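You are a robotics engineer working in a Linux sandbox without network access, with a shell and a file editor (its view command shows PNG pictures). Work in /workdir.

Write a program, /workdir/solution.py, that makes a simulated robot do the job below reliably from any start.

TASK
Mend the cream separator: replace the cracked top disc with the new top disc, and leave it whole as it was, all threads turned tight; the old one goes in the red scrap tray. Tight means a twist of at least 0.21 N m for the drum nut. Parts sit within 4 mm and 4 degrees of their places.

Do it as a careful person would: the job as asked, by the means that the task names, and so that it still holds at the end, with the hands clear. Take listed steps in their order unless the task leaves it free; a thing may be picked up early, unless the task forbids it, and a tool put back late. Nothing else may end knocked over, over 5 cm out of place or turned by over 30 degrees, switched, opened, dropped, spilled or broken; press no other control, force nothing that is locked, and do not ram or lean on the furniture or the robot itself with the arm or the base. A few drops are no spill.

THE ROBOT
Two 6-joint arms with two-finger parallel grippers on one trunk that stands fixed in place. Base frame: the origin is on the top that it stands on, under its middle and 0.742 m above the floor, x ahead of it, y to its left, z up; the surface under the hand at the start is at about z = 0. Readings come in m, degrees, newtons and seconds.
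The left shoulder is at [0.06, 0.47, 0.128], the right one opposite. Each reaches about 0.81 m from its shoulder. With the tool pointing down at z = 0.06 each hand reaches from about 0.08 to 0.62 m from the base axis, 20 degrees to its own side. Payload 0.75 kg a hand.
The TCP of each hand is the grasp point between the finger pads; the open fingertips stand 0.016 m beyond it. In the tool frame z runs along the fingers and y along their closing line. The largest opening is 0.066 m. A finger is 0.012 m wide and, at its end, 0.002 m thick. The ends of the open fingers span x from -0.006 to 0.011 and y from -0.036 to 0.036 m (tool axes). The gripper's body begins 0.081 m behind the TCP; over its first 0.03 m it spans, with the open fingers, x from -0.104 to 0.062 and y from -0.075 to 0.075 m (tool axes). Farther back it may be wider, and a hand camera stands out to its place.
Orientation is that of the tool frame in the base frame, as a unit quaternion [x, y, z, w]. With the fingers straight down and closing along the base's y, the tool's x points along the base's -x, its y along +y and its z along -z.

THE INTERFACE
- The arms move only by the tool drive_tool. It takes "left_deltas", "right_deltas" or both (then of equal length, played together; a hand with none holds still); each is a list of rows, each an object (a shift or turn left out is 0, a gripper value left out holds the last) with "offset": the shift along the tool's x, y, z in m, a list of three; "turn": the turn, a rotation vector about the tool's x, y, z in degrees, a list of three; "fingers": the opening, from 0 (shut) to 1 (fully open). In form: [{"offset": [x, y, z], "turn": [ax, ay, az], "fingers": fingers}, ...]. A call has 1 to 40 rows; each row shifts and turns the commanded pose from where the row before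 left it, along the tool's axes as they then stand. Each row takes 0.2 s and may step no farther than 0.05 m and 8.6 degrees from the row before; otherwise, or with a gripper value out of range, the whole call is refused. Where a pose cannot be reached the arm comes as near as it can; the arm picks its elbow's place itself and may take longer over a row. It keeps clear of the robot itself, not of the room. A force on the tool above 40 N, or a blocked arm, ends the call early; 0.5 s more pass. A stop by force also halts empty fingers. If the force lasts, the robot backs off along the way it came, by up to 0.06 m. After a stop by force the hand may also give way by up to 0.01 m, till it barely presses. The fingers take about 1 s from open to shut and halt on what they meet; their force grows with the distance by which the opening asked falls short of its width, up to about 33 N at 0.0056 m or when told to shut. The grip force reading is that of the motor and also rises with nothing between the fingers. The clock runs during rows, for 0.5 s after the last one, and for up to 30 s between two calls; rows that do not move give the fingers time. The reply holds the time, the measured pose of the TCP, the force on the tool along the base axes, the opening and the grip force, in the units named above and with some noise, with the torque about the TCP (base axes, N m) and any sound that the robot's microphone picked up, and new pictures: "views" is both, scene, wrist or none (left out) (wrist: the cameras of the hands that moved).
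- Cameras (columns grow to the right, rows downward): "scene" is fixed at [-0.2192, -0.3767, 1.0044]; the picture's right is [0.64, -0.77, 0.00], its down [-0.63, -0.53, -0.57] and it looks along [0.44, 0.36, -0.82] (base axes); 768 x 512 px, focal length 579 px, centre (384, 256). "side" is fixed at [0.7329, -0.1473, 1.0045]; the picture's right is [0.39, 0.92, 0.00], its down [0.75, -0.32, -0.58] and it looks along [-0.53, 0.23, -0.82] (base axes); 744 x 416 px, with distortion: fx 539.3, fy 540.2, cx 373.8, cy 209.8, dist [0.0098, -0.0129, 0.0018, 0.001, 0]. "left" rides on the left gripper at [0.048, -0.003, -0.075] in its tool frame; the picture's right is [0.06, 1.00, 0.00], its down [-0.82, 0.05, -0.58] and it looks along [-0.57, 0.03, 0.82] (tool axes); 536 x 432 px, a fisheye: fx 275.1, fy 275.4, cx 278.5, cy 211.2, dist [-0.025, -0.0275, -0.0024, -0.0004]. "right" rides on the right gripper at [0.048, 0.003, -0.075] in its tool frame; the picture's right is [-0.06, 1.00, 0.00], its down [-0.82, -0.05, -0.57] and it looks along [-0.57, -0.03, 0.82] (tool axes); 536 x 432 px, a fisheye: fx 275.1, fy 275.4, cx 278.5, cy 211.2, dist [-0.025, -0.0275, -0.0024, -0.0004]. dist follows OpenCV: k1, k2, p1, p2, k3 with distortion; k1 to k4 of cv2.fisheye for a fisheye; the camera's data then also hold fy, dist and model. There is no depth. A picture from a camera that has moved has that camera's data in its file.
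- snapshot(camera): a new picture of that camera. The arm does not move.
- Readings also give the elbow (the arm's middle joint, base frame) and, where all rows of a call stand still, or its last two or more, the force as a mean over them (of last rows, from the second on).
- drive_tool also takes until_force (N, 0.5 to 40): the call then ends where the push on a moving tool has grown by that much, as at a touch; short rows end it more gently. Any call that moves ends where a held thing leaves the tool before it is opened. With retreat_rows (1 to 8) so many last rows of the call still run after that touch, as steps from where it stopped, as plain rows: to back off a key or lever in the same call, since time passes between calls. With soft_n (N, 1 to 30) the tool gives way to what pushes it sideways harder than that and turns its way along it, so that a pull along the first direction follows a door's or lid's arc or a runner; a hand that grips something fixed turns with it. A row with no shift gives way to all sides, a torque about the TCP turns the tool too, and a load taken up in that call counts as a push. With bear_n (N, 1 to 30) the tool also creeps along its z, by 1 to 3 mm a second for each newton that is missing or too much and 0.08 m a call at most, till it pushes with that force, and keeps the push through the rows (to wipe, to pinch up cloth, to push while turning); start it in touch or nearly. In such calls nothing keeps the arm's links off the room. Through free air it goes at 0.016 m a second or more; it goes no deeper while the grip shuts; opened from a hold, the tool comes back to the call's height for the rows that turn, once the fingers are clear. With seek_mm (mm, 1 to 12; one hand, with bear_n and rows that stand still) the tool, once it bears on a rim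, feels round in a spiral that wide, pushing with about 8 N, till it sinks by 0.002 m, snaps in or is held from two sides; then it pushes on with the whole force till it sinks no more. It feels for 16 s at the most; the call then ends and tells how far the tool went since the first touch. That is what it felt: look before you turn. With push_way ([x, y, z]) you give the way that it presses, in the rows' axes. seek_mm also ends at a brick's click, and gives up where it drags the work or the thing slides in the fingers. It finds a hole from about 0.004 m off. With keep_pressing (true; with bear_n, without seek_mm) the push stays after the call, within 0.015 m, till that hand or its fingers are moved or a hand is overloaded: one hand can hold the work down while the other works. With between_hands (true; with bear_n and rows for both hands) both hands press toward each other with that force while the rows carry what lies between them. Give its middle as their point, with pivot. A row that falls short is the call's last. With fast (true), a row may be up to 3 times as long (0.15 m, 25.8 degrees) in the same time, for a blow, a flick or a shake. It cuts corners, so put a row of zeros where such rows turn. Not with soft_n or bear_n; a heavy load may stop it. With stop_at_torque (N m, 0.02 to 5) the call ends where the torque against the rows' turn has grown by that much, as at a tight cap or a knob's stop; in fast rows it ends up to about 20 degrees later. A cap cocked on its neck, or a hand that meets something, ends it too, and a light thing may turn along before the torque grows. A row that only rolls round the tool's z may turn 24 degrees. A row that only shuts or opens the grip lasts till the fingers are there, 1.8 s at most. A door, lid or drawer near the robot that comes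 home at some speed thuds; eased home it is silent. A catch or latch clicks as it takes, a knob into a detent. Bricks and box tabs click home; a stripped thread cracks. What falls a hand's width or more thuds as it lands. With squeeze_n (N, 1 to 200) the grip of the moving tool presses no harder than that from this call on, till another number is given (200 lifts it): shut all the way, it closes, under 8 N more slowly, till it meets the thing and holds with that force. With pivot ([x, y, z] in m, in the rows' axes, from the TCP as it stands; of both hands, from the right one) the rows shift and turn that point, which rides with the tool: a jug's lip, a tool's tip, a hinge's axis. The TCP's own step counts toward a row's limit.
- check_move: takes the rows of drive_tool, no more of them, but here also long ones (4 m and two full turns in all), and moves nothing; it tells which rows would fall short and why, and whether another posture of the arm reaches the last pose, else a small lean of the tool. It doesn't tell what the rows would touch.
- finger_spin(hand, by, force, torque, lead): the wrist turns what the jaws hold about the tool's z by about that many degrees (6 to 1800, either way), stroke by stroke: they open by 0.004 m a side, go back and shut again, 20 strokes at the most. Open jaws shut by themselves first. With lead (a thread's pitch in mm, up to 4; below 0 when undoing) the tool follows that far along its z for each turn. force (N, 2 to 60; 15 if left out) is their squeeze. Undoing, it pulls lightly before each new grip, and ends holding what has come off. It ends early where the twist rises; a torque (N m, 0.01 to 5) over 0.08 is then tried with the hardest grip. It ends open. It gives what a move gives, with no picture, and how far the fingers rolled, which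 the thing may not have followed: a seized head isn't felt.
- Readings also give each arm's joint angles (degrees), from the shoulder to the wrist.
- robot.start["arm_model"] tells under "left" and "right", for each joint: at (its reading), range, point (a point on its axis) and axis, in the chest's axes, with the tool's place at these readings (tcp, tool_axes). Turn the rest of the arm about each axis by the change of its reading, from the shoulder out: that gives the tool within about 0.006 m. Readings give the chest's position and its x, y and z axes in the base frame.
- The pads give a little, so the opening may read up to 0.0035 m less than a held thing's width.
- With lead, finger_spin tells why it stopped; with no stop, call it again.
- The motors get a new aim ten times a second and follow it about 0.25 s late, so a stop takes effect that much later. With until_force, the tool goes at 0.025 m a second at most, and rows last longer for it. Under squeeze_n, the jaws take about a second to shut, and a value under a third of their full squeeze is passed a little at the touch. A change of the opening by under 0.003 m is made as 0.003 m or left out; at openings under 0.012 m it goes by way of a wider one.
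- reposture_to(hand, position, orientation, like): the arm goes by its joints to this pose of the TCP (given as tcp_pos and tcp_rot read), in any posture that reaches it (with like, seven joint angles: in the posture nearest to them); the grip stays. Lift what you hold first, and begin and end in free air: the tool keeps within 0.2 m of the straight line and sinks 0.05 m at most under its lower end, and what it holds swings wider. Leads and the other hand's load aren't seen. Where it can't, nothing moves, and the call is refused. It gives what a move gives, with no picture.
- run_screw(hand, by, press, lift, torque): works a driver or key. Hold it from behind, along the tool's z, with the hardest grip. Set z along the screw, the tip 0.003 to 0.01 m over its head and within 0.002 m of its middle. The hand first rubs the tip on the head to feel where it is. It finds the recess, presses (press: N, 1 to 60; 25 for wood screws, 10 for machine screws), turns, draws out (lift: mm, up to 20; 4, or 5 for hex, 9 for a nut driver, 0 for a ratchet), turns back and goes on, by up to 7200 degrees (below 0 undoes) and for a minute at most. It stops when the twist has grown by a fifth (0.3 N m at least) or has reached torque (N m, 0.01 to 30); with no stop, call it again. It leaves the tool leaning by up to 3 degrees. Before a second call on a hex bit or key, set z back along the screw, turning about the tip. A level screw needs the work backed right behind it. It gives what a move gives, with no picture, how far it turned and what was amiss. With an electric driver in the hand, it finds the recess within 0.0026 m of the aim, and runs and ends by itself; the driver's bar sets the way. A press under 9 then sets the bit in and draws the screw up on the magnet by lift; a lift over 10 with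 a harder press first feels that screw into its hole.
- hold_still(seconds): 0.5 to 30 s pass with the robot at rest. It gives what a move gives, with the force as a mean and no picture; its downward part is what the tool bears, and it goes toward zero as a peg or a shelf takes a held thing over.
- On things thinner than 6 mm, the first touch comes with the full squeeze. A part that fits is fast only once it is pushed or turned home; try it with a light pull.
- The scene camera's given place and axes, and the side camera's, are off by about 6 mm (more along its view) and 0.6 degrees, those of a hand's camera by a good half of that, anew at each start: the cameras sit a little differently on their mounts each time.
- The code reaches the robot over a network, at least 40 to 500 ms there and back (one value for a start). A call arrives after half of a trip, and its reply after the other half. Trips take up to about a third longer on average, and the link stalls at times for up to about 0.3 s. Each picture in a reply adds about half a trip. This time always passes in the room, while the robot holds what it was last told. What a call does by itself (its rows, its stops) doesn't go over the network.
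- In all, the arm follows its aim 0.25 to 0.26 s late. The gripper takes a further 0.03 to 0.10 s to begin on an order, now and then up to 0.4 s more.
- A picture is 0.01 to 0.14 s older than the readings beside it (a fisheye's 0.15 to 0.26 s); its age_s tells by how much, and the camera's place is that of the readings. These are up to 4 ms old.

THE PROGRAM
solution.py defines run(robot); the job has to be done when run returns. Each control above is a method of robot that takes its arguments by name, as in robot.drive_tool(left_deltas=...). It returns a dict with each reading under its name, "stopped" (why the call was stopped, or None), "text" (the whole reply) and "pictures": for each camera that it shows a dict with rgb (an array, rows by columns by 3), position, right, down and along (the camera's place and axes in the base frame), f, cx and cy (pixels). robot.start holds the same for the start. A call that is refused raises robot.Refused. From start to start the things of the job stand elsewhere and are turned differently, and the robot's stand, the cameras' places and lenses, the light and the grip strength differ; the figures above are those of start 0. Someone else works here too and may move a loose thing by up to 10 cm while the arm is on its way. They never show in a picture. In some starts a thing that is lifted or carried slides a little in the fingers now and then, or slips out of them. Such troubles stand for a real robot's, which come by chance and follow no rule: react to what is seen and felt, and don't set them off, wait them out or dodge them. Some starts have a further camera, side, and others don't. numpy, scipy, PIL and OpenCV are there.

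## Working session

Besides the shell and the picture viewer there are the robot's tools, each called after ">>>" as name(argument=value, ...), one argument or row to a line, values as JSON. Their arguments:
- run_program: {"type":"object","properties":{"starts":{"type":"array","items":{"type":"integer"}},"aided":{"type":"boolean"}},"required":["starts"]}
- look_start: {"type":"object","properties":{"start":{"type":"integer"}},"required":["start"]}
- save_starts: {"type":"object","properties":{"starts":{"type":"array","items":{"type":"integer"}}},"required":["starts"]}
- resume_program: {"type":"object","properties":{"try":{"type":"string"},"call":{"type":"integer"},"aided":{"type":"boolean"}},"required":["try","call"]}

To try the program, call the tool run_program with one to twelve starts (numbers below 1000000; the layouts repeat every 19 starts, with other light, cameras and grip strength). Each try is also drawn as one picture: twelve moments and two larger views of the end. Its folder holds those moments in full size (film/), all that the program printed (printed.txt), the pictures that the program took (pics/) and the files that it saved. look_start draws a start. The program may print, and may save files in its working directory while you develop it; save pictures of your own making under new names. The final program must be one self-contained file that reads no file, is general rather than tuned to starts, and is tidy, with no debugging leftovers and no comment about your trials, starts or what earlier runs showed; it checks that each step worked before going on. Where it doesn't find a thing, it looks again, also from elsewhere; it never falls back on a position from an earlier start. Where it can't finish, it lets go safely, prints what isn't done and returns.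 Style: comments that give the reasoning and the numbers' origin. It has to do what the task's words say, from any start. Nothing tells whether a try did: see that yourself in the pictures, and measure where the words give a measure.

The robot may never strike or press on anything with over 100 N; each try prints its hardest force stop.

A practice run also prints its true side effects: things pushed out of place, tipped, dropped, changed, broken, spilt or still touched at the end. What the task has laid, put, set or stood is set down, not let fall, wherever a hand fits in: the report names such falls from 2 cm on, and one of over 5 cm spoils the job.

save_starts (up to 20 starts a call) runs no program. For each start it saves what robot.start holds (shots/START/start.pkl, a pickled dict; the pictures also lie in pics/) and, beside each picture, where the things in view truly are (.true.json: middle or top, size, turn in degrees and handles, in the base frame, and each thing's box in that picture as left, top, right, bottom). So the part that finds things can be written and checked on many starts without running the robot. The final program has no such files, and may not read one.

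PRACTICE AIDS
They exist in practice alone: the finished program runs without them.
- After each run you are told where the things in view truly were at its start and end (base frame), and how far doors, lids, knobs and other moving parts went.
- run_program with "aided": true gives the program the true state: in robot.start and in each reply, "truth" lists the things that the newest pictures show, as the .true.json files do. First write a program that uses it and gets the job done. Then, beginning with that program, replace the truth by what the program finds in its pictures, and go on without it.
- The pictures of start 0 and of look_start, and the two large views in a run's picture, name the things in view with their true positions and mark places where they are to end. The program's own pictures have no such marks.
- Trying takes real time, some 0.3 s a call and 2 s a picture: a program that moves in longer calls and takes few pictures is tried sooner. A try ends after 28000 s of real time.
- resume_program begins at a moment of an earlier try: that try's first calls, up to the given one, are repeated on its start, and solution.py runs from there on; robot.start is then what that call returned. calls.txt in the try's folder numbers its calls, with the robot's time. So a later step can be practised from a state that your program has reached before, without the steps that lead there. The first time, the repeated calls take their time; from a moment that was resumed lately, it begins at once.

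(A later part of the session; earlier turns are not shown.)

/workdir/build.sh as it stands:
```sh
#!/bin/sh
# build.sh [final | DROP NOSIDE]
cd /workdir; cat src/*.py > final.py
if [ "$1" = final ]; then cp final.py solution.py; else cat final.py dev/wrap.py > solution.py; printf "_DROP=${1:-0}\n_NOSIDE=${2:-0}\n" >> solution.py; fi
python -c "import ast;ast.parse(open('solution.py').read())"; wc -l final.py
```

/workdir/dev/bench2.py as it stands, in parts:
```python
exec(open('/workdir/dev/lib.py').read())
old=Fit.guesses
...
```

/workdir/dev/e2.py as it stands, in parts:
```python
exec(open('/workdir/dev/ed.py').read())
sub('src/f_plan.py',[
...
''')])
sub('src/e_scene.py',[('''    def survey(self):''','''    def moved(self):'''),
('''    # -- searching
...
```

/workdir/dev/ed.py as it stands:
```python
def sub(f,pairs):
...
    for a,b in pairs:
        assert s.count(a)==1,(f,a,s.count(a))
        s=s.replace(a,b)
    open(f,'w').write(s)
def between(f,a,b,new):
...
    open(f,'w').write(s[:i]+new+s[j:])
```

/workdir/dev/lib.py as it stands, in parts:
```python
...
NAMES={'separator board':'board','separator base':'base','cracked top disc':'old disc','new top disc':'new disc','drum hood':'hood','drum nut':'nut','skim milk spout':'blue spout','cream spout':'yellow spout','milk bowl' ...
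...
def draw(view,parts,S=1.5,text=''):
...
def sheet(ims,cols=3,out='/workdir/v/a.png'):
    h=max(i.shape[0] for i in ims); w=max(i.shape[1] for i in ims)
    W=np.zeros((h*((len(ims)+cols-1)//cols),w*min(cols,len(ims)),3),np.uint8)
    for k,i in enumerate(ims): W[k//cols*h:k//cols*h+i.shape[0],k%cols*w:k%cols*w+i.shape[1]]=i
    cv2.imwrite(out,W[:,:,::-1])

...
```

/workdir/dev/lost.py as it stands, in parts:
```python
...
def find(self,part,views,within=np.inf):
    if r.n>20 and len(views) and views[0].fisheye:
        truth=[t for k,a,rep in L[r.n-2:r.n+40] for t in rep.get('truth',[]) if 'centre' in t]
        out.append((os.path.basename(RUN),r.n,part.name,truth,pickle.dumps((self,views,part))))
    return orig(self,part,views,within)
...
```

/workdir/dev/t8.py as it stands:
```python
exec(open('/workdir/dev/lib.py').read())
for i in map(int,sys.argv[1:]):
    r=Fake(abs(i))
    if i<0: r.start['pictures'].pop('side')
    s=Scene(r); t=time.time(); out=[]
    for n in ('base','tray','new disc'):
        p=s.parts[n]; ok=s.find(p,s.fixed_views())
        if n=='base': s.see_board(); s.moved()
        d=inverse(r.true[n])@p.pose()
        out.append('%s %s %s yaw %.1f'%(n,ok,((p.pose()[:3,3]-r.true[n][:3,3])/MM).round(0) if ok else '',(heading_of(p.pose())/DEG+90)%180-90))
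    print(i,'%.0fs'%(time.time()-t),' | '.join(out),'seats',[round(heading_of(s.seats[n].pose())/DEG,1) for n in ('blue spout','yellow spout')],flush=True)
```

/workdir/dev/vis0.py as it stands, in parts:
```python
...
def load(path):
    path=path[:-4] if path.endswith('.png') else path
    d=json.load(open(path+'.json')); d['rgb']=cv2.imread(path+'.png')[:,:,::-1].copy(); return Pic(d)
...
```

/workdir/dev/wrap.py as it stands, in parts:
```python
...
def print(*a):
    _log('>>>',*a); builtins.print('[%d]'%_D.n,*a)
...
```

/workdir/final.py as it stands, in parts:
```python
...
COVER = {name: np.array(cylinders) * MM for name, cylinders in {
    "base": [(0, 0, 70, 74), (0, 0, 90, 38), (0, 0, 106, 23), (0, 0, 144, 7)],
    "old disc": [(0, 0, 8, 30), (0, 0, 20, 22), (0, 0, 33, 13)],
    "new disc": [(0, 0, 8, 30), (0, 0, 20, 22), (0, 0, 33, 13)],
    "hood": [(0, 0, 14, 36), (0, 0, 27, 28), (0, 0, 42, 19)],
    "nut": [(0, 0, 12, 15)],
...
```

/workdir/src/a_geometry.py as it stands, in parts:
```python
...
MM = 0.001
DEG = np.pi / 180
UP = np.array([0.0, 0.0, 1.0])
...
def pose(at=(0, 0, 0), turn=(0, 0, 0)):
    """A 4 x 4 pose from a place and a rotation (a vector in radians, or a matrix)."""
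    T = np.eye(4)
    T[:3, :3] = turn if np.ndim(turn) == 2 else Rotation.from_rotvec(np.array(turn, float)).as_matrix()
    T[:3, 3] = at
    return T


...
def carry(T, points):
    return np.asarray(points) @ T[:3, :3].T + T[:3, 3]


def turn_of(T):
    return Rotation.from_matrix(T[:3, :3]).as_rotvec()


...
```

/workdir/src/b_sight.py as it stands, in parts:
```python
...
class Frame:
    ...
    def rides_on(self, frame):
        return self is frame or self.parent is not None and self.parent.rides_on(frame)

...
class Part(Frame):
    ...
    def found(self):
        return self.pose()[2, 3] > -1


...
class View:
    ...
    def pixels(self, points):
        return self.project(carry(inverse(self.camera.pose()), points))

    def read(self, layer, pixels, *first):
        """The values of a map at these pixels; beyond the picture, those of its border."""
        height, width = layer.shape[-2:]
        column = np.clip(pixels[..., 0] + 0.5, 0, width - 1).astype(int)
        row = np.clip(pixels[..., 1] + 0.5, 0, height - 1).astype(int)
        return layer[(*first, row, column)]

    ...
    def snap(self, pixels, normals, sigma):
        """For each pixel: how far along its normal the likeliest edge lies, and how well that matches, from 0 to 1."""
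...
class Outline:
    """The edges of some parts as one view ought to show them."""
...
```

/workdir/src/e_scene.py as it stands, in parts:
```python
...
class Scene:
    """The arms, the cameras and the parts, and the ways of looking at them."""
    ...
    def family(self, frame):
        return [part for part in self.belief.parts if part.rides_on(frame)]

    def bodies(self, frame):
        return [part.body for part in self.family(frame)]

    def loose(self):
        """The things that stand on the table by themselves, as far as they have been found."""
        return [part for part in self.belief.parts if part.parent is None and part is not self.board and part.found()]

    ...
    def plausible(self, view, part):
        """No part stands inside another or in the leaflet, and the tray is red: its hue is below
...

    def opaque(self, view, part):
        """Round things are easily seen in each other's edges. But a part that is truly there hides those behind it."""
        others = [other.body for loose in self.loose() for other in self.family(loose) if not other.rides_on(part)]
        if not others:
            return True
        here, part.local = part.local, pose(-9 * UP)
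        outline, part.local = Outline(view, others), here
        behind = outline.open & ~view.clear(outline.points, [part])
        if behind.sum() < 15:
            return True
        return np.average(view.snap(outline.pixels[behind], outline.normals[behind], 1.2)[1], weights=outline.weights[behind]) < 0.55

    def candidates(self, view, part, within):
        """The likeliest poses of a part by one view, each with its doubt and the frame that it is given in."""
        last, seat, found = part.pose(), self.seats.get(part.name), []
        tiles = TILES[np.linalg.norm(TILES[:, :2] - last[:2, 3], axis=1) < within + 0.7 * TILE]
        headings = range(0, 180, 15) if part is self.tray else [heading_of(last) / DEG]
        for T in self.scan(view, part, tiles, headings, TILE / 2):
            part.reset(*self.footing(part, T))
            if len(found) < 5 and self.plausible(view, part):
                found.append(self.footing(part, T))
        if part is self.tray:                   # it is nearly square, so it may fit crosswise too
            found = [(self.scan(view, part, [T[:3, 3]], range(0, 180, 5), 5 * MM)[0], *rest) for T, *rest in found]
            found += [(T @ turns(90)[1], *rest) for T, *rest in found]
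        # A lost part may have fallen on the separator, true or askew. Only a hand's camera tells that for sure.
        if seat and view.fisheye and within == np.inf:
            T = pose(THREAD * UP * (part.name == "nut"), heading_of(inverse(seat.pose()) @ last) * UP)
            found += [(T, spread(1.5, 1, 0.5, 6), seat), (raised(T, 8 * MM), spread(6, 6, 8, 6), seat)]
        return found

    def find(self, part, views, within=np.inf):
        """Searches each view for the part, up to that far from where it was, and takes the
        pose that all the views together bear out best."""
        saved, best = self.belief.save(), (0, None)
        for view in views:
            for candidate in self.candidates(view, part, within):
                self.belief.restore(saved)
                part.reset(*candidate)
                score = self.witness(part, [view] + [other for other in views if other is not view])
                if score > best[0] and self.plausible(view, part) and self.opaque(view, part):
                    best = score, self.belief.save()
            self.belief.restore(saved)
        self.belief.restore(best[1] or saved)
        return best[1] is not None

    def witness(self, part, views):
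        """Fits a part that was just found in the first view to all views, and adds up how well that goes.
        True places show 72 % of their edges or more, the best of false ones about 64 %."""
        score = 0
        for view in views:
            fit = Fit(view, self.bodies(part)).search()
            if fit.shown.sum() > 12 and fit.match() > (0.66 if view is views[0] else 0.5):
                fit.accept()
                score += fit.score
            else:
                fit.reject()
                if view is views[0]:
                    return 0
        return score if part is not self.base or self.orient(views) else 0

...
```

```bash
cd /workdir; ./build.sh; cat > dev/t12.py <<'EOF'
"""t12.py case.pkl... : the finder on stored states after drops"""
exec(open('/workdir/dev/lib.py').read())
for f in sys.argv[1:]:
    for run,n,name,truth,blob in pickle.load(open(f,'rb')):
        scene,views,part=pickle.loads(blob); t=time.time()
        ok=scene.find(part,views); T=part.pose()
        tr=[x for x in truth if NAMES.get(x['name'])==name]
        s='no truth'
        if tr:
            x=tr[-1] if len(tr)<3 else tr[2]; c=np.array(x['centre']); h=COVER[name][:,2].max()
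            if 'spout' in name: c=c-0.026*np.array([np.cos(x['yaw']*DEG),np.sin(x['yaw']*DEG),0])
            s='true %s tilt %s err %s'%((c/MM).round(0),x['tilt'],((carry(T,[0,0,h/2])-c)/MM).round(0) if ok else '-')
        par=part.parent
        print(run[4:],n,name,ok,'views',len(views),'parent',None if par is None else getattr(par,'name','seat'),s,'%.0fs'%(time.time()-t),flush=True)
EOF
export OMP_NUM_THREADS=1 OPENBLAS_NUM_THREADS=1
ls cases/lost_* | head -7 | xargs timeout 560 python dev/t12.py > v/l1.txt 2>&1 &
ls cases/lost_* | tail -6 | xargs timeout 560 python dev/t12.py > v/l2.txt 2>&1; wait; cat v/l1.txt v/l2.txt
```

```text
1609 final.py
start21212 233 hood True views 3 parent seat true [355.  44. 123.] tilt 0 err [ 4. -4.  0.] 4s
start21212 391 hood True views 3 parent None true [460. 155.  33.] tilt 0 err [ 4. -5. -0.] 3s
start21212 451 nut True views 3 parent None true [392. 194.  18.] tilt 0 err [ 5. -5. -0.] 2s
start21212 696 bowl True views 3 parent None true [412. 348.  50.] tilt 0 err [ 5. -4. -0.] 5s
start18 64 yellow spout True views 2 parent seat true [356. -55. 139.] tilt 0 err [ 1.  2. -0.] 3s
start18 280 old disc True views 2 parent seat true [355. -56. 119.] tilt 0 err [ 2.  2. -0.] 2s
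start32323 72 yellow spout True views 2 parent None true [ 371. -300.   36.] tilt 0 err [-2.  2. -0.] 3s
start32323 237 hood True views 2 parent None true [ 393. -131.   33.] tilt 0 err [-6.  4. -0.] 3s
start4120 97 blue spout True views 2 parent seat true [354.  45. 102.] tilt 0 err [-1. -2. -1.] 3s
start4120 233 hood True views 2 parent seat true [355.  45. 123.] tilt 0 err [-2. -0.  2.] 2s
start4120 655 bowl True views 2 parent None true [395. 397.  50.] tilt 0 err [ 2. -1. -0.] 3s
start43434 108 blue spout True views 2 parent None true [213. 208.  32.] tilt 0 err [-6.  2. -0.] 3s
start43434 195 nut True views 2 parent None true [ 292. -168.   18.] tilt 0 err [-5.  0. -0.] 1s
start43434 377 nut True views 2 parent seat true [193. -71.  18.] tilt 180 err [116.  75. 147.] 2s
start43434 589 yellow spout True views 2 parent None true [ 375. -300.   36.] tilt 0 err [-4.  1. -0.] 4s
start54545 46 bowl False views 2 parent None true [ 465. -106.   81.] tilt 61 err - 3s
start54545 52 bowl False views 2 parent None true [ 465. -106.   81.] tilt 61 err - 3s
start54545 56 bowl False views 2 parent None true [ 465. -106.   81.] tilt 61 err - 3s
start6001 99 blue spout True views 2 parent None true [287. 192.  32.] tilt 0 err [ 1. -3. -0.] 3s
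start6001 282 new disc True views 2 parent tray true [355.  45. 119.] tilt 0 err [ -85. -300.  -87.] 2s
start6001 288 new disc True views 2 parent seat true [355.  45. 119.] tilt 0 err [ 2. -3.  0.] 2s
start654321 515 blue spout True views 3 parent None true [389. 149.  32.] tilt 0 err [ 2.  3. -0.] 6s
start654321 642 bowl True views 3 parent None true [ 435. -356.   50.] tilt 0 err [ 4.  1. -0.] 5s
start76767 271 old disc True views 2 parent tray true [ 267. -253.   33.] tilt 0 err [-4. -4. -0.] 2s
start76767 277 old disc True views 2 parent tray true [ 267. -253.   33.] tilt 0 err [-4. -4. -1.] 2s
start7777 242 hood True views 3 parent None true [245.  47.  33.] tilt 0 err [ 0.  0. -0.] 3s
start7777 268 old disc True views 3 parent seat true [354. -56. 119.] tilt 0 err [ 1. -1. -0.] 2s
start7777 334 new disc True views 3 parent None true [ 207. -148.   29.] tilt 0 err [ 1. -1. -1.] 3s
start8123 370 nut True views 3 parent None true [ 436. -205.   18.] tilt 0 err [-5. -0. -0.] 2s
start9042 76 yellow spout True views 2 parent None true [ 427. -245.   36.] tilt 0 err [-3. -0. -0.] 3s
start9042 101 blue spout True views 2 parent None true [305. 176.  32.] tilt 0 err [-5.  0. -0.] 3s
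start9042 224 hood True views 2 parent seat true [356.  45. 123.] tilt 0 err [-4.  1. -0.] 2s
start98989 218 nut True views 3 parent None true [ 245. -197.   18.] tilt 0 err [ 5.  4. -0.] 2s
start98989 388 nut True views 3 parent None true [ 300. -128.   18.] tilt 0 err [ 6.  4. -0.] 2s
start98989 666 bowl True views 3 parent None true [ 388. -153.   85.] tilt 83 err [ 24. -32. -35.] 4s
```

```bash
cd /workdir; cat > dev/t13.py <<'EOF'
exec(open('/workdir/dev/lib.py').read())
want=sys.argv[1:]; ims=[]
for w in want:
    f,n0=w.split('@')
    for run,n,name,truth,blob in pickle.load(open(glob.glob(f'/workdir/cases/lost_*start{f}.pkl')[0],'rb')):
        if n!=int(n0): continue
        scene,views,part=pickle.loads(blob)
        ow=Scene.witness
        def wit(self,part,vs):
            r=ow(self,part,vs)
            if r>0:
                ms=[]
                for v in vs:
                    o=Outline(v,self.bodies(part)); k=o.open
                    ms.append('%d:%.2f'%(k.sum(),np.average(v.snap(o.pixels[k],o.normals[k],1.0)[1],weights=o.weights[k]) if k.sum() else 0))
                print('  cand %.0f'%r,(part.pose()[:3,3]/MM).round(0),(part.local[:3,3]/MM).round(0),(turn_of(part.pose())/DEG).round(0),ms,self.plausible(vs[0],part),self.opaque(vs[0],part))
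            return r
        Scene.witness=wit
        print(w,scene.find(part,views)); Scene.witness=ow
        ims+=[draw(v,[part] if part.found() else [],1.3,w) for v in views[:2]]
sheet(ims,2)
EOF
export OMP_NUM_THREADS=1 OPENBLAS_NUM_THREADS=1; python dev/t13.py 43434@377 98989@666 54545@46
```

```text
  cand 26 [188. -71.  12.] [188. -71.  12.] [ -0.  -0. 124.] ['48:0.90', '32:0.76'] True True
  cand 3 [307.   3. 157.] [ 7.  6. 13.] [  0.   0. 124.] ['144:0.85', '0:0.00'] True False
  cand 27 [309.   4. 159.] [ 9.  7. 14.] [  0.   1. 124.] ['146:0.86', '0:0.00'] True True
  cand 26 [188. -71.  12.] [188. -71.  12.] [ -0.  -0. 124.] ['32:0.76', '48:0.90'] True True
43434@377 True
  cand 15 [ 412. -185.   12.] [ 412. -185.   12.] [  0.  -0. -11.] ['71:0.66', '193:0.13', '0:0.00'] True True
98989@666 True
54545@46 False
```

View /workdir/v/a.png

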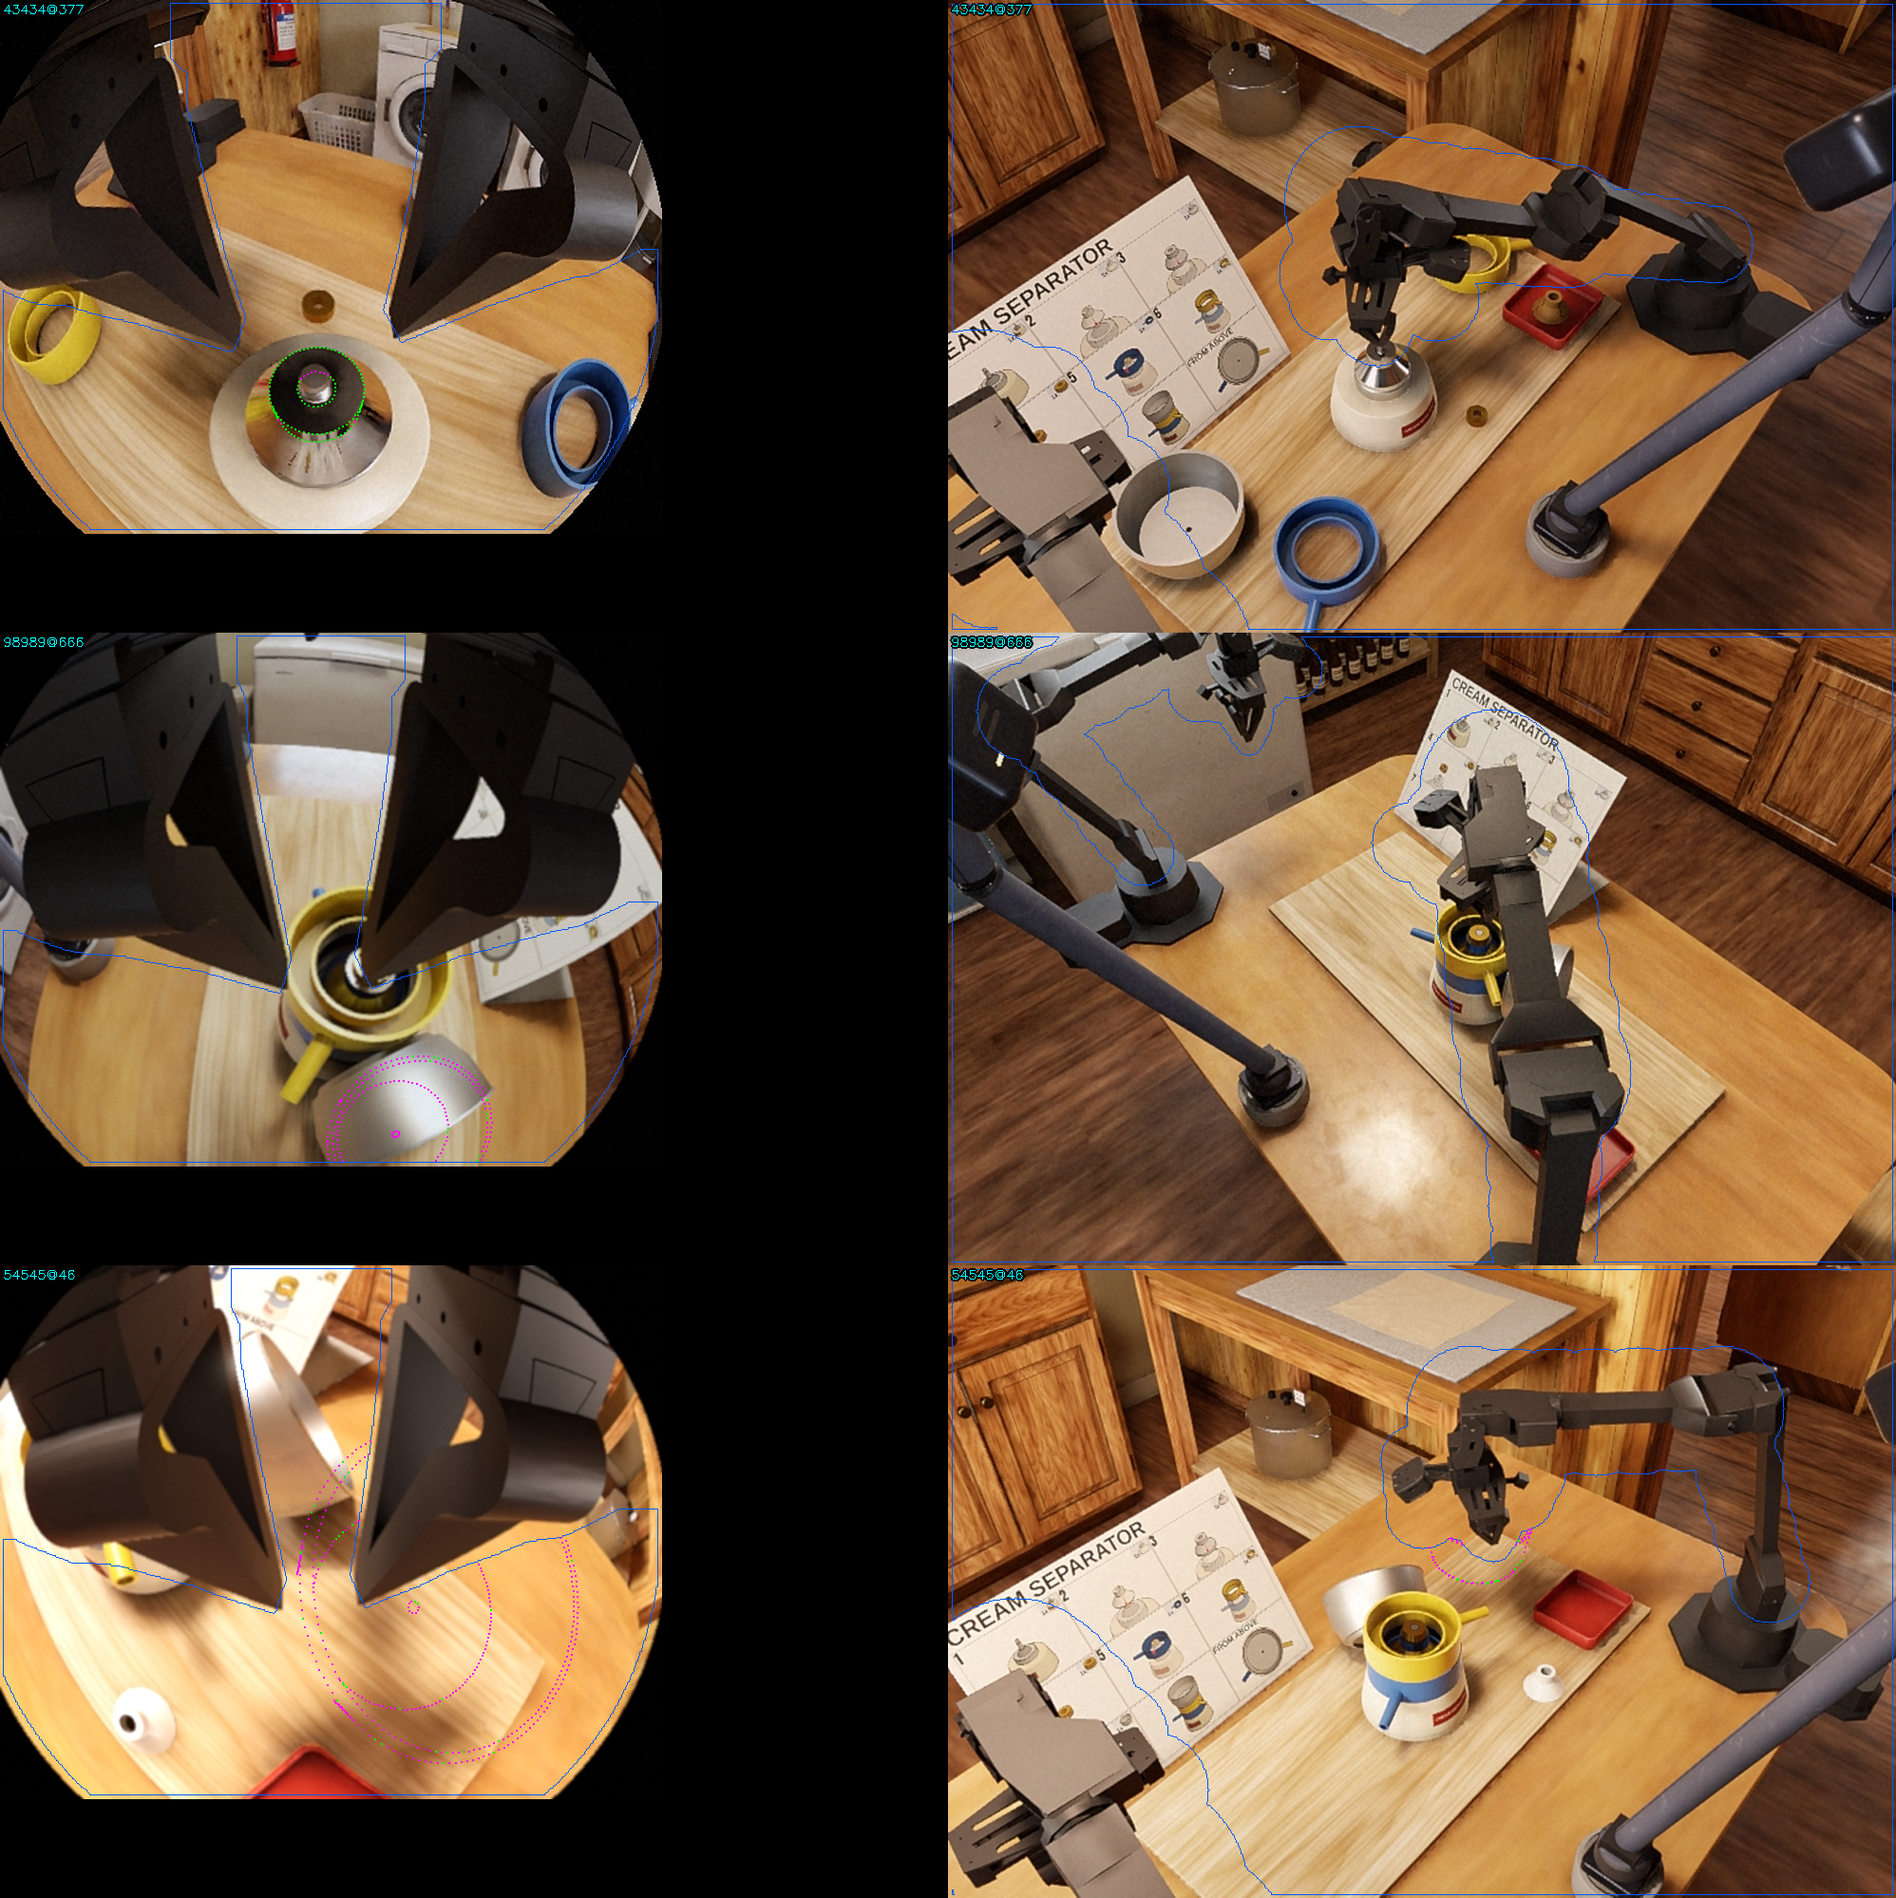

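```bash
cd /workdir; cat dev/ed.py; python - <<'EOF'
exec(open('/workdir/dev/ed.py').read())
between('e_scene.py','    def opaque(self','    def candidates(self','''    def borrowed(self, view, part):
        """Round things are easily seen in each other's edges. This is the share of the part's edges
        that lie within 3 px of edges which the other things would show without it."""
        others = [other.body for loose in self.loose() for other in self.family(loose) if not other.rides_on(part)]
        own, here, part.local = Outline(view, self.bodies(part)), part.local, pose(-9 * UP)
        rest, part.local = others and Outline(view, others), here
        if not others or not own.open.any():
            return 0
        close = np.linalg.norm(own.pixels[own.open, None] - rest.pixels, axis=2) < 3
        return np.average(np.any(close & (np.abs(own.normals[own.open] @ rest.normals.T) > 0.9), 1), weights=own.weights[own.open])

''')
sub('e_scene.py',[('self.opaque(view, part)','self.borrowed(view, part) < 0.5'),
("""                if view is views[0]:
                    return 0""","""                if view is views[0] or view.fisheye and fit.shown.sum() > 60:
                    return 0""")])
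EOF
sed -i 's/self.opaque(vs\[0\],part)/"%.2f"%self.borrowed(vs[0],part)/' dev/t13.py
grep -n "borrowed" src/e_scene.py
cat > dev/t14.py <<'EOF'
exec(open('/workdir/dev/lib.py').read())
for f in sys.argv[1:]:
    for run,n,name,truth,blob in pickle.load(open(f,'rb')):
        scene,views,part=pickle.loads(blob)
        tr=[x for x in truth if NAMES.get(x['name'])==name]; x=tr[-1] if len(tr)<3 else tr[2]; c=np.array(x['centre']); h=COVER[name][:,2].max()
        if 'spout' in name: c=c-0.026*np.array([np.cos(x['yaw']*DEG),np.sin(x['yaw']*DEG),0])
        ow=Scene.witness; out=[]
        def wit(self,part,vs):
            r=ow(self,part,vs)
            if r>0: out.append('%s%.0f/b%.2f'%('T' if np.linalg.norm(carry(part.pose(),[0,0,h/2])-c)<0.011 else 'FALSE',r,self.borrowed(vs[0],part))+('' if self.plausible(vs[0],part) else 'x'))
            return r
        Scene.witness=wit; ok=scene.find(part,views); Scene.witness=ow
        print(run[9:],n,name,ok and ('good' if np.linalg.norm(carry(part.pose(),[0,0,h/2])-c)<0.011 else 'WRONG'),' '.join(out),flush=True)
EOF
export OMP_NUM_THREADS=1 OPENBLAS_NUM_THREADS=1
ls cases/lost_* | head -7 | xargs timeout 560 python dev/t14.py > v/l1.txt 2>&1 &
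ls cases/lost_* | tail -6 | xargs timeout 560 python dev/t14.py > v/l2.txt 2>&1; wait; cat v/l1.txt v/l2.txt
```

```text
def sub(f,pairs):
    f='/workdir/'+(f if '/' in f else 'src/'+f); s=open(f).read()
    for a,b in pairs:
        assert s.count(a)==1,(f,a,s.count(a))
        s=s.replace(a,b)
    open(f,'w').write(s)
def between(f,a,b,new):
    f='/workdir/'+(f if '/' in f else 'src/'+f); s=open(f).read(); i=s.index(a); j=s.index(b,i) if b else len(s)
    open(f,'w').write(s[:i]+new+s[j:])
192:    def borrowed(self, view, part):
230:                if score > best[0] and self.plausible(view, part) and self.borrowed(view, part) < 0.5:
21212 233 hood good FALSE5/b0.22 T47/b0.47 T46/b0.50
21212 391 hood good T43/b0.00 T40/b0.00 T38/b0.00 FALSE11/b1.00 FALSE23/b0.00 T43/b0.02
21212 451 nut good T29/b0.00 T18/b0.00 T29/b0.00
21212 696 bowl good T87/b0.00 T87/b0.00 T87/b0.00 T87/b0.00
18 64 yellow spout good T55/b0.27 T54/b0.27
18 280 old disc good T20/b0.27 T19/b0.18
32323 72 yellow spout good T66/b0.00 T65/b0.00 T66/b0.00 T66/b0.00
32323 237 hood good T45/b0.00 T43/b0.00 T45/b0.00 T40/b0.00
4120 97 blue spout good T47/b0.34 T47/b0.35
4120 233 hood False T27/b0.76 T28/b0.76
4120 655 bowl good T65/b0.00 T66/b0.00 T58/b0.00
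43434 108 blue spout good T71/b0.00 T69/b0.00 T70/b0.00
43434 195 nut good T27/b0.00 FALSE23/b0.98 T27/b0.00
43434 377 nut good T26/b0.00 FALSE3/b0.97 FALSE27/b0.89 T26/b0.00
43434 589 yellow spout good T71/b0.00 T70/b0.00 T71/b0.00
54545 46 bowl False 
54545 52 bowl False 
54545 56 bowl False 
6001 99 blue spout good T60/b0.01 T58/b0.01 T60/b0.04
6001 282 new disc False FALSE17/b1.00
6001 288 new disc good T24/b0.31 T29/b0.45 FALSE17/b1.00
654321 515 blue spout good T76/b0.00 T76/b0.03 T53/b0.03
654321 642 bowl good T57/b0.00 T56/b0.00 T56/b0.00
76767 271 old disc good T21/b0.00
76767 277 old disc good FALSE16/b1.00x T19/b0.00
7777 242 hood good T39/b0.00 T39/b0.00 T37/b0.00 T33/b0.00
7777 268 old disc good T32/b0.13 T29/b0.14
7777 334 new disc good T40/b0.00 T39/b0.00
8123 370 nut good T19/b0.00 FALSE8/b0.84 T8/b0.00 T11/b0.00
9042 76 yellow spout good T65/b0.00 T65/b0.00 T50/b0.00
9042 101 blue spout good T36/b0.00 FALSE10/b1.00x
9042 224 hood False T30/b0.68 T29/b0.71
98989 218 nut good T27/b0.00 FALSE4/b0.96 T27/b0.00
98989 388 nut good T25/b0.00 T18/b0.00 FALSE17/b0.97 T25/b0.03
98989 666 bowl False 
```

```bash
cd /workdir; python - <<'EOF'
exec(open('/workdir/dev/ed.py').read())
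between('e_scene.py','    def borrowed(self','    def candidates(self','''    def borrowed(self, view, part):
        """Round things are easily seen in each other's edges. This is the share of the part's edges that
        the other things would show without it, too: up to 0.6 where it sits on them, over 0.8 for a phantom."""
        others = [other.body for loose in self.loose() for other in self.family(loose) if not other.rides_on(part)]
        if not others:
            return 0
        own, here, part.local = Outline(view, self.bodies(part)), part.local, pose(-9 * UP)
        rest, part.local = Outline(view, others, spacing=1.5), here
        same = (np.linalg.norm(own.pixels[:, None] - rest.pixels, axis=2) < 2) & (np.abs(own.normals @ rest.normals.T) > 0.95)
        return np.average(same.any(1), weights=own.weights * own.open + 1e-9)

''')
sub('e_scene.py',[('self.borrowed(view, part) < 0.5','self.borrowed(view, part) < 0.7')])
EOF
export OMP_NUM_THREADS=1 OPENBLAS_NUM_THREADS=1
ls cases/lost_* | head -7 | xargs timeout 560 python dev/t14.py > v/l1.txt 2>&1 &
ls cases/lost_* | tail -6 | xargs timeout 560 python dev/t14.py > v/l2.txt 2>&1; wait; cat v/l1.txt v/l2.txt | grep -E "b0\.[2-9]|b1|False|WRONG"
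```

```text
21212 233 hood good FALSE5/b0.18 T47/b0.37 T46/b0.41
21212 391 hood good T43/b0.00 T40/b0.00 T38/b0.00 FALSE11/b1.00 FALSE23/b0.48 T43/b0.00
4120 97 blue spout good T47/b0.25 T47/b0.25
4120 233 hood False T27/b0.70 T28/b0.75
43434 195 nut good T27/b0.00 FALSE23/b0.90 T27/b0.00
43434 377 nut WRONG T26/b0.00 FALSE3/b0.87 FALSE27/b0.56 T26/b0.00
54545 46 bowl False 
54545 52 bowl False 
54545 56 bowl False 
6001 282 new disc False FALSE17/b1.00
6001 288 new disc good T24/b0.15 T29/b0.18 FALSE17/b1.00
76767 277 old disc good FALSE16/b1.00x T19/b0.00
8123 370 nut good T19/b0.00 FALSE8/b0.52 T8/b0.00 T11/b0.00
9042 101 blue spout good T36/b0.00 FALSE10/b0.90x
9042 224 hood good T30/b0.58 T29/b0.61
98989 218 nut good T27/b0.00 FALSE4/b0.93 T27/b0.00
98989 388 nut good T25/b0.00 T18/b0.00 FALSE17/b0.96 T25/b0.00
98989 666 bowl False 
```

```bash
cd /workdir; python - <<'EOF'
exec(open('/workdir/dev/ed.py').read())
sub('e_scene.py',[('self.borrowed(view, part) < 0.7','self.borrowed(view, part) < 0.82'),
('up to 0.6 where it sits on them, over 0.8 for a phantom','up to 0.76 where it sits on them, 0.84 and more for a phantom'),
('Outline(view, others, spacing=1.5)','Outline(view, others)'),('axis=2) < 2) & (np.abs(own.normals @ rest.normals.T) > 0.95)','axis=2) < 3) & (np.abs(own.normals @ rest.normals.T) > 0.9)')])
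EOF
export OMP_NUM_THREADS=1 OPENBLAS_NUM_THREADS=1
(python dev/t14.py cases/lost_024_start43434.pkl cases/lost_024_start4120.pkl; python dev/t8.py 0 2 3 5 7 -9 -11 -13 -15 17 1003 2011 3057 4120 ) > v/l1.txt 2>&1 &
timeout 560 python dev/t8.py -1 -4 -6 -8 10 12 14 -16 -18 -5555 -6001 7777 -8123 9042 -10101 -21212 > v/l2.txt 2>&1; wait; cat v/l1.txt v/l2.txt | cut -c1-190
```

```text
43434 108 blue spout good T71/b0.00 T69/b0.00 T70/b0.00
43434 195 nut good T27/b0.00 FALSE23/b0.98 T27/b0.00
43434 377 nut good T26/b0.00 FALSE3/b0.97 FALSE27/b0.89 T26/b0.00
43434 589 yellow spout good T71/b0.00 T70/b0.00 T71/b0.00
4120 97 blue spout good T47/b0.34 T47/b0.35
4120 233 hood good T27/b0.76 T28/b0.76
4120 655 bowl good T65/b0.00 T66/b0.00 T58/b0.00
0 22s base True [ 1. -1.  0.] yaw -0.2 | tray True [ 0. -6. -0.] yaw -89.9 | new disc True [ 3. -4.  2.] yaw 1.3 seats [np.float64(109.7), np.float64(-110.0)]
2 22s base True [-5. -1. -0.] yaw -0.0 | tray True [-6. -4. -0.] yaw 89.4 | new disc True [-3. -2.  1.] yaw 0.5 seats [np.float64(109.8), np.float64(-110.0)]
3 23s base True [ 1. -5. -0.] yaw -0.0 | tray True [-2. -1.  0.] yaw 73.1 | new disc True [-1. -2. -0.] yaw -0.1 seats [np.float64(109.9), np.float64(-109.9)]
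5 22s base True [ 1. -4. -0.] yaw -0.0 | tray True [ 1. -7. -0.] yaw -89.6 | new disc True [ 2. -4. -1.] yaw 1.4 seats [np.float64(110.0), np.float64(-110.0)]
7 19s base True [ 4. -2. -0.] yaw 0.0 | tray True [ 3.  0. -0.] yaw -89.9 | new disc True [ 4. -2. -0.] yaw -1.4 seats [np.float64(109.8), np.float64(-109.9)]
-9 11s base True [-4. -4. -0.] yaw -0.6 | tray True [-8. -1. -0.] yaw 89.3 | new disc True [-5. -4. -1.] yaw -0.0 seats [np.float64(109.4), np.float64(-110.8)]
-11 9s base True [ -2. -11.  -0.] yaw -0.5 | tray True [-4. -7. -0.] yaw 89.2 | new disc True [  2. -12.  -1.] yaw -0.0 seats [np.float64(109.4), np.float64(-110.5)]
-13 10s base True [-6. -2.  0.] yaw 0.4 | tray True [-5. -9. -0.] yaw -88.7 | new disc True [-5. -7. -1.] yaw -0.0 seats [np.float64(110.2), np.float64(-109.5)]
-15 10s base True [ 3. -4. -0.] yaw -0.5 | tray True [ 0. -1. -0.] yaw 89.3 | new disc True [ 2. -4. -1.] yaw -0.0 seats [np.float64(109.7), np.float64(-110.4)]
17 21s base True [-7.  4. -0.] yaw -0.1 | tray True [-7.  5. -0.] yaw -89.9 | new disc True [-6.  3. -0.] yaw 0.7 seats [np.float64(110.0), np.float64(-110.0)]
1003 19s base True [-3.  2. -0.] yaw 0.1 | tray True [-3.  5. -0.] yaw 89.8 | new disc True [-2.  2. -1.] yaw 0.0 seats [np.float64(109.8), np.float64(-109.6)]
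2011 20s base True [-1. -3. -0.] yaw -0.2 | tray True [ -3. -10.  -0.] yaw 89.9 | new disc True [-2. -7.  1.] yaw 1.0 seats [np.float64(109.8), np.float64(-110.0)]
3057 18s base True [-8.  6.  0.] yaw -0.4 | tray True [-9.  4. -0.] yaw 88.9 | new disc True [-7.  5. -0.] yaw -0.2 seats [np.float64(109.6), np.float64(-110.3)]
4120 21s base True [-4.  7. -0.] yaw -0.3 | tray True [-5.  5. -0.] yaw 89.6 | new disc True [-5.  8.  2.] yaw 3.9 seats [np.float64(109.7), np.float64(-110.2)]
-1 11s base True [-4.  4. -0.] yaw -0.3 | tray True [-8.  9. -0.] yaw 88.8 | new disc True [-6.  5. -1.] yaw -0.0 seats [np.float64(109.6), np.float64(-110.4)]
-4 11s base True [ 4. -0. -0.] yaw -0.0 | tray True [ 4.  1. -0.] yaw 90.0 | new disc True [ 5. -2. -1.] yaw 0.0 seats [np.float64(110.1), np.float64(-110.1)]
-6 11s base True [10.  5. -0.] yaw -0.1 | tray True [ 9.  8. -0.] yaw 89.9 | new disc True [10.  5. -1.] yaw 0.0 seats [np.float64(109.9), np.float64(-109.9)]
-8 12s base True [-2. -7. -0.] yaw 0.2 | tray True [ -2. -10.  -0.] yaw -89.5 | new disc True [  2. -10.  -2.] yaw 0.0 seats [np.float64(110.2), np.float64(-109.5)]
10 23s base True [-3.  2. -0.] yaw 0.1 | tray True [-3. -0. -0.] yaw -24.5 | new disc True [-1. -1.  1.] yaw -0.8 seats [np.float64(110.1), np.float64(-109.7)]
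12 24s base True [-0.  6. -0.] yaw 0.1 | tray True [-2.  2. -0.] yaw -89.5 | new disc True [-2.  4. -0.] yaw -2.3 seats [np.float64(110.0), np.float64(-109.8)]
14 21s base True [-8.  0. -0.] yaw 0.3 | tray True [-6. -3. -0.] yaw -89.9 | new disc True [-7. -2.  1.] yaw 1.9 seats [np.float64(110.3), np.float64(-109.7)]
-16 10s base True [-9. -8.  0.] yaw -0.6 | tray True [-13.  -6.  -0.] yaw 89.8 | new disc True [ -9. -10.  -7.] yaw -0.0 seats [np.float64(109.3), np.float64(-110.6)]
-18 8s base True [ 1. -1.  0.] yaw -0.4 | tray False  yaw 0.0 | new disc False  yaw 0.0 seats [np.float64(109.7), np.float64(-110.3)]
-5555 11s base True [ 1. 11.  0.] yaw 0.0 | tray True [ 1.  7. -0.] yaw -89.8 | new disc True [ 1. 10. -1.] yaw -0.0 seats [np.float64(110.1), np.float64(-110.0)]
-6001 10s base True [-0. -2. -0.] yaw -0.5 | tray True [-2. -5. -0.] yaw 90.0 | new disc True [-1. -4. -1.] yaw -0.0 seats [np.float64(109.9), np.float64(-110.5)]
7777 20s base True [ 1.  7. -0.] yaw 0.0 | tray True [ 1. 11. -0.] yaw 89.7 | new disc True [ 2.  7. -0.] yaw -0.3 seats [np.float64(109.7), np.float64(-109.8)]
-8123 10s base True [ 6.  4. -0.] yaw -0.2 | tray True [ 7.  2. -0.] yaw -27.3 | new disc True [10.  4. -2.] yaw -0.0 seats [np.float64(109.8), np.float64(-110.0)]
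9042 20s base True [ 1.  5. -0.] yaw -0.1 | tray True [ 1. -1. -0.] yaw -89.0 | new disc True [ 2.  2. -1.] yaw -0.1 seats [np.float64(109.8), np.float64(-109.9)]
-10101 9s base True [ 5.  5. -0.] yaw -0.1 | tray True [ 4.  6. -0.] yaw 88.1 | new disc True [ 6.  4. -1.] yaw 0.0 seats [np.float64(109.9), np.float64(-110.1)]
-21212 11s base True [ 6. -2. -0.] yaw -0.4 | tray True [ 8.  5. -0.] yaw 89.8 | new disc True [14. -2. -2.] yaw -0.1 seats [np.float64(109.7), np.float64(-110.3)]
```

```bash
cd /workdir; ./build.sh; tail -3 solution.py; rm -rf src_025; cp -r src src_025
```

```text
1608 final.py
    builtins.print('calls',_D.n,'clock',_D.clock,'real %.0f cpu %.0f'%(time.time()-t,time.process_time()-c))
_DROP=0
_NOSIDE=0
```

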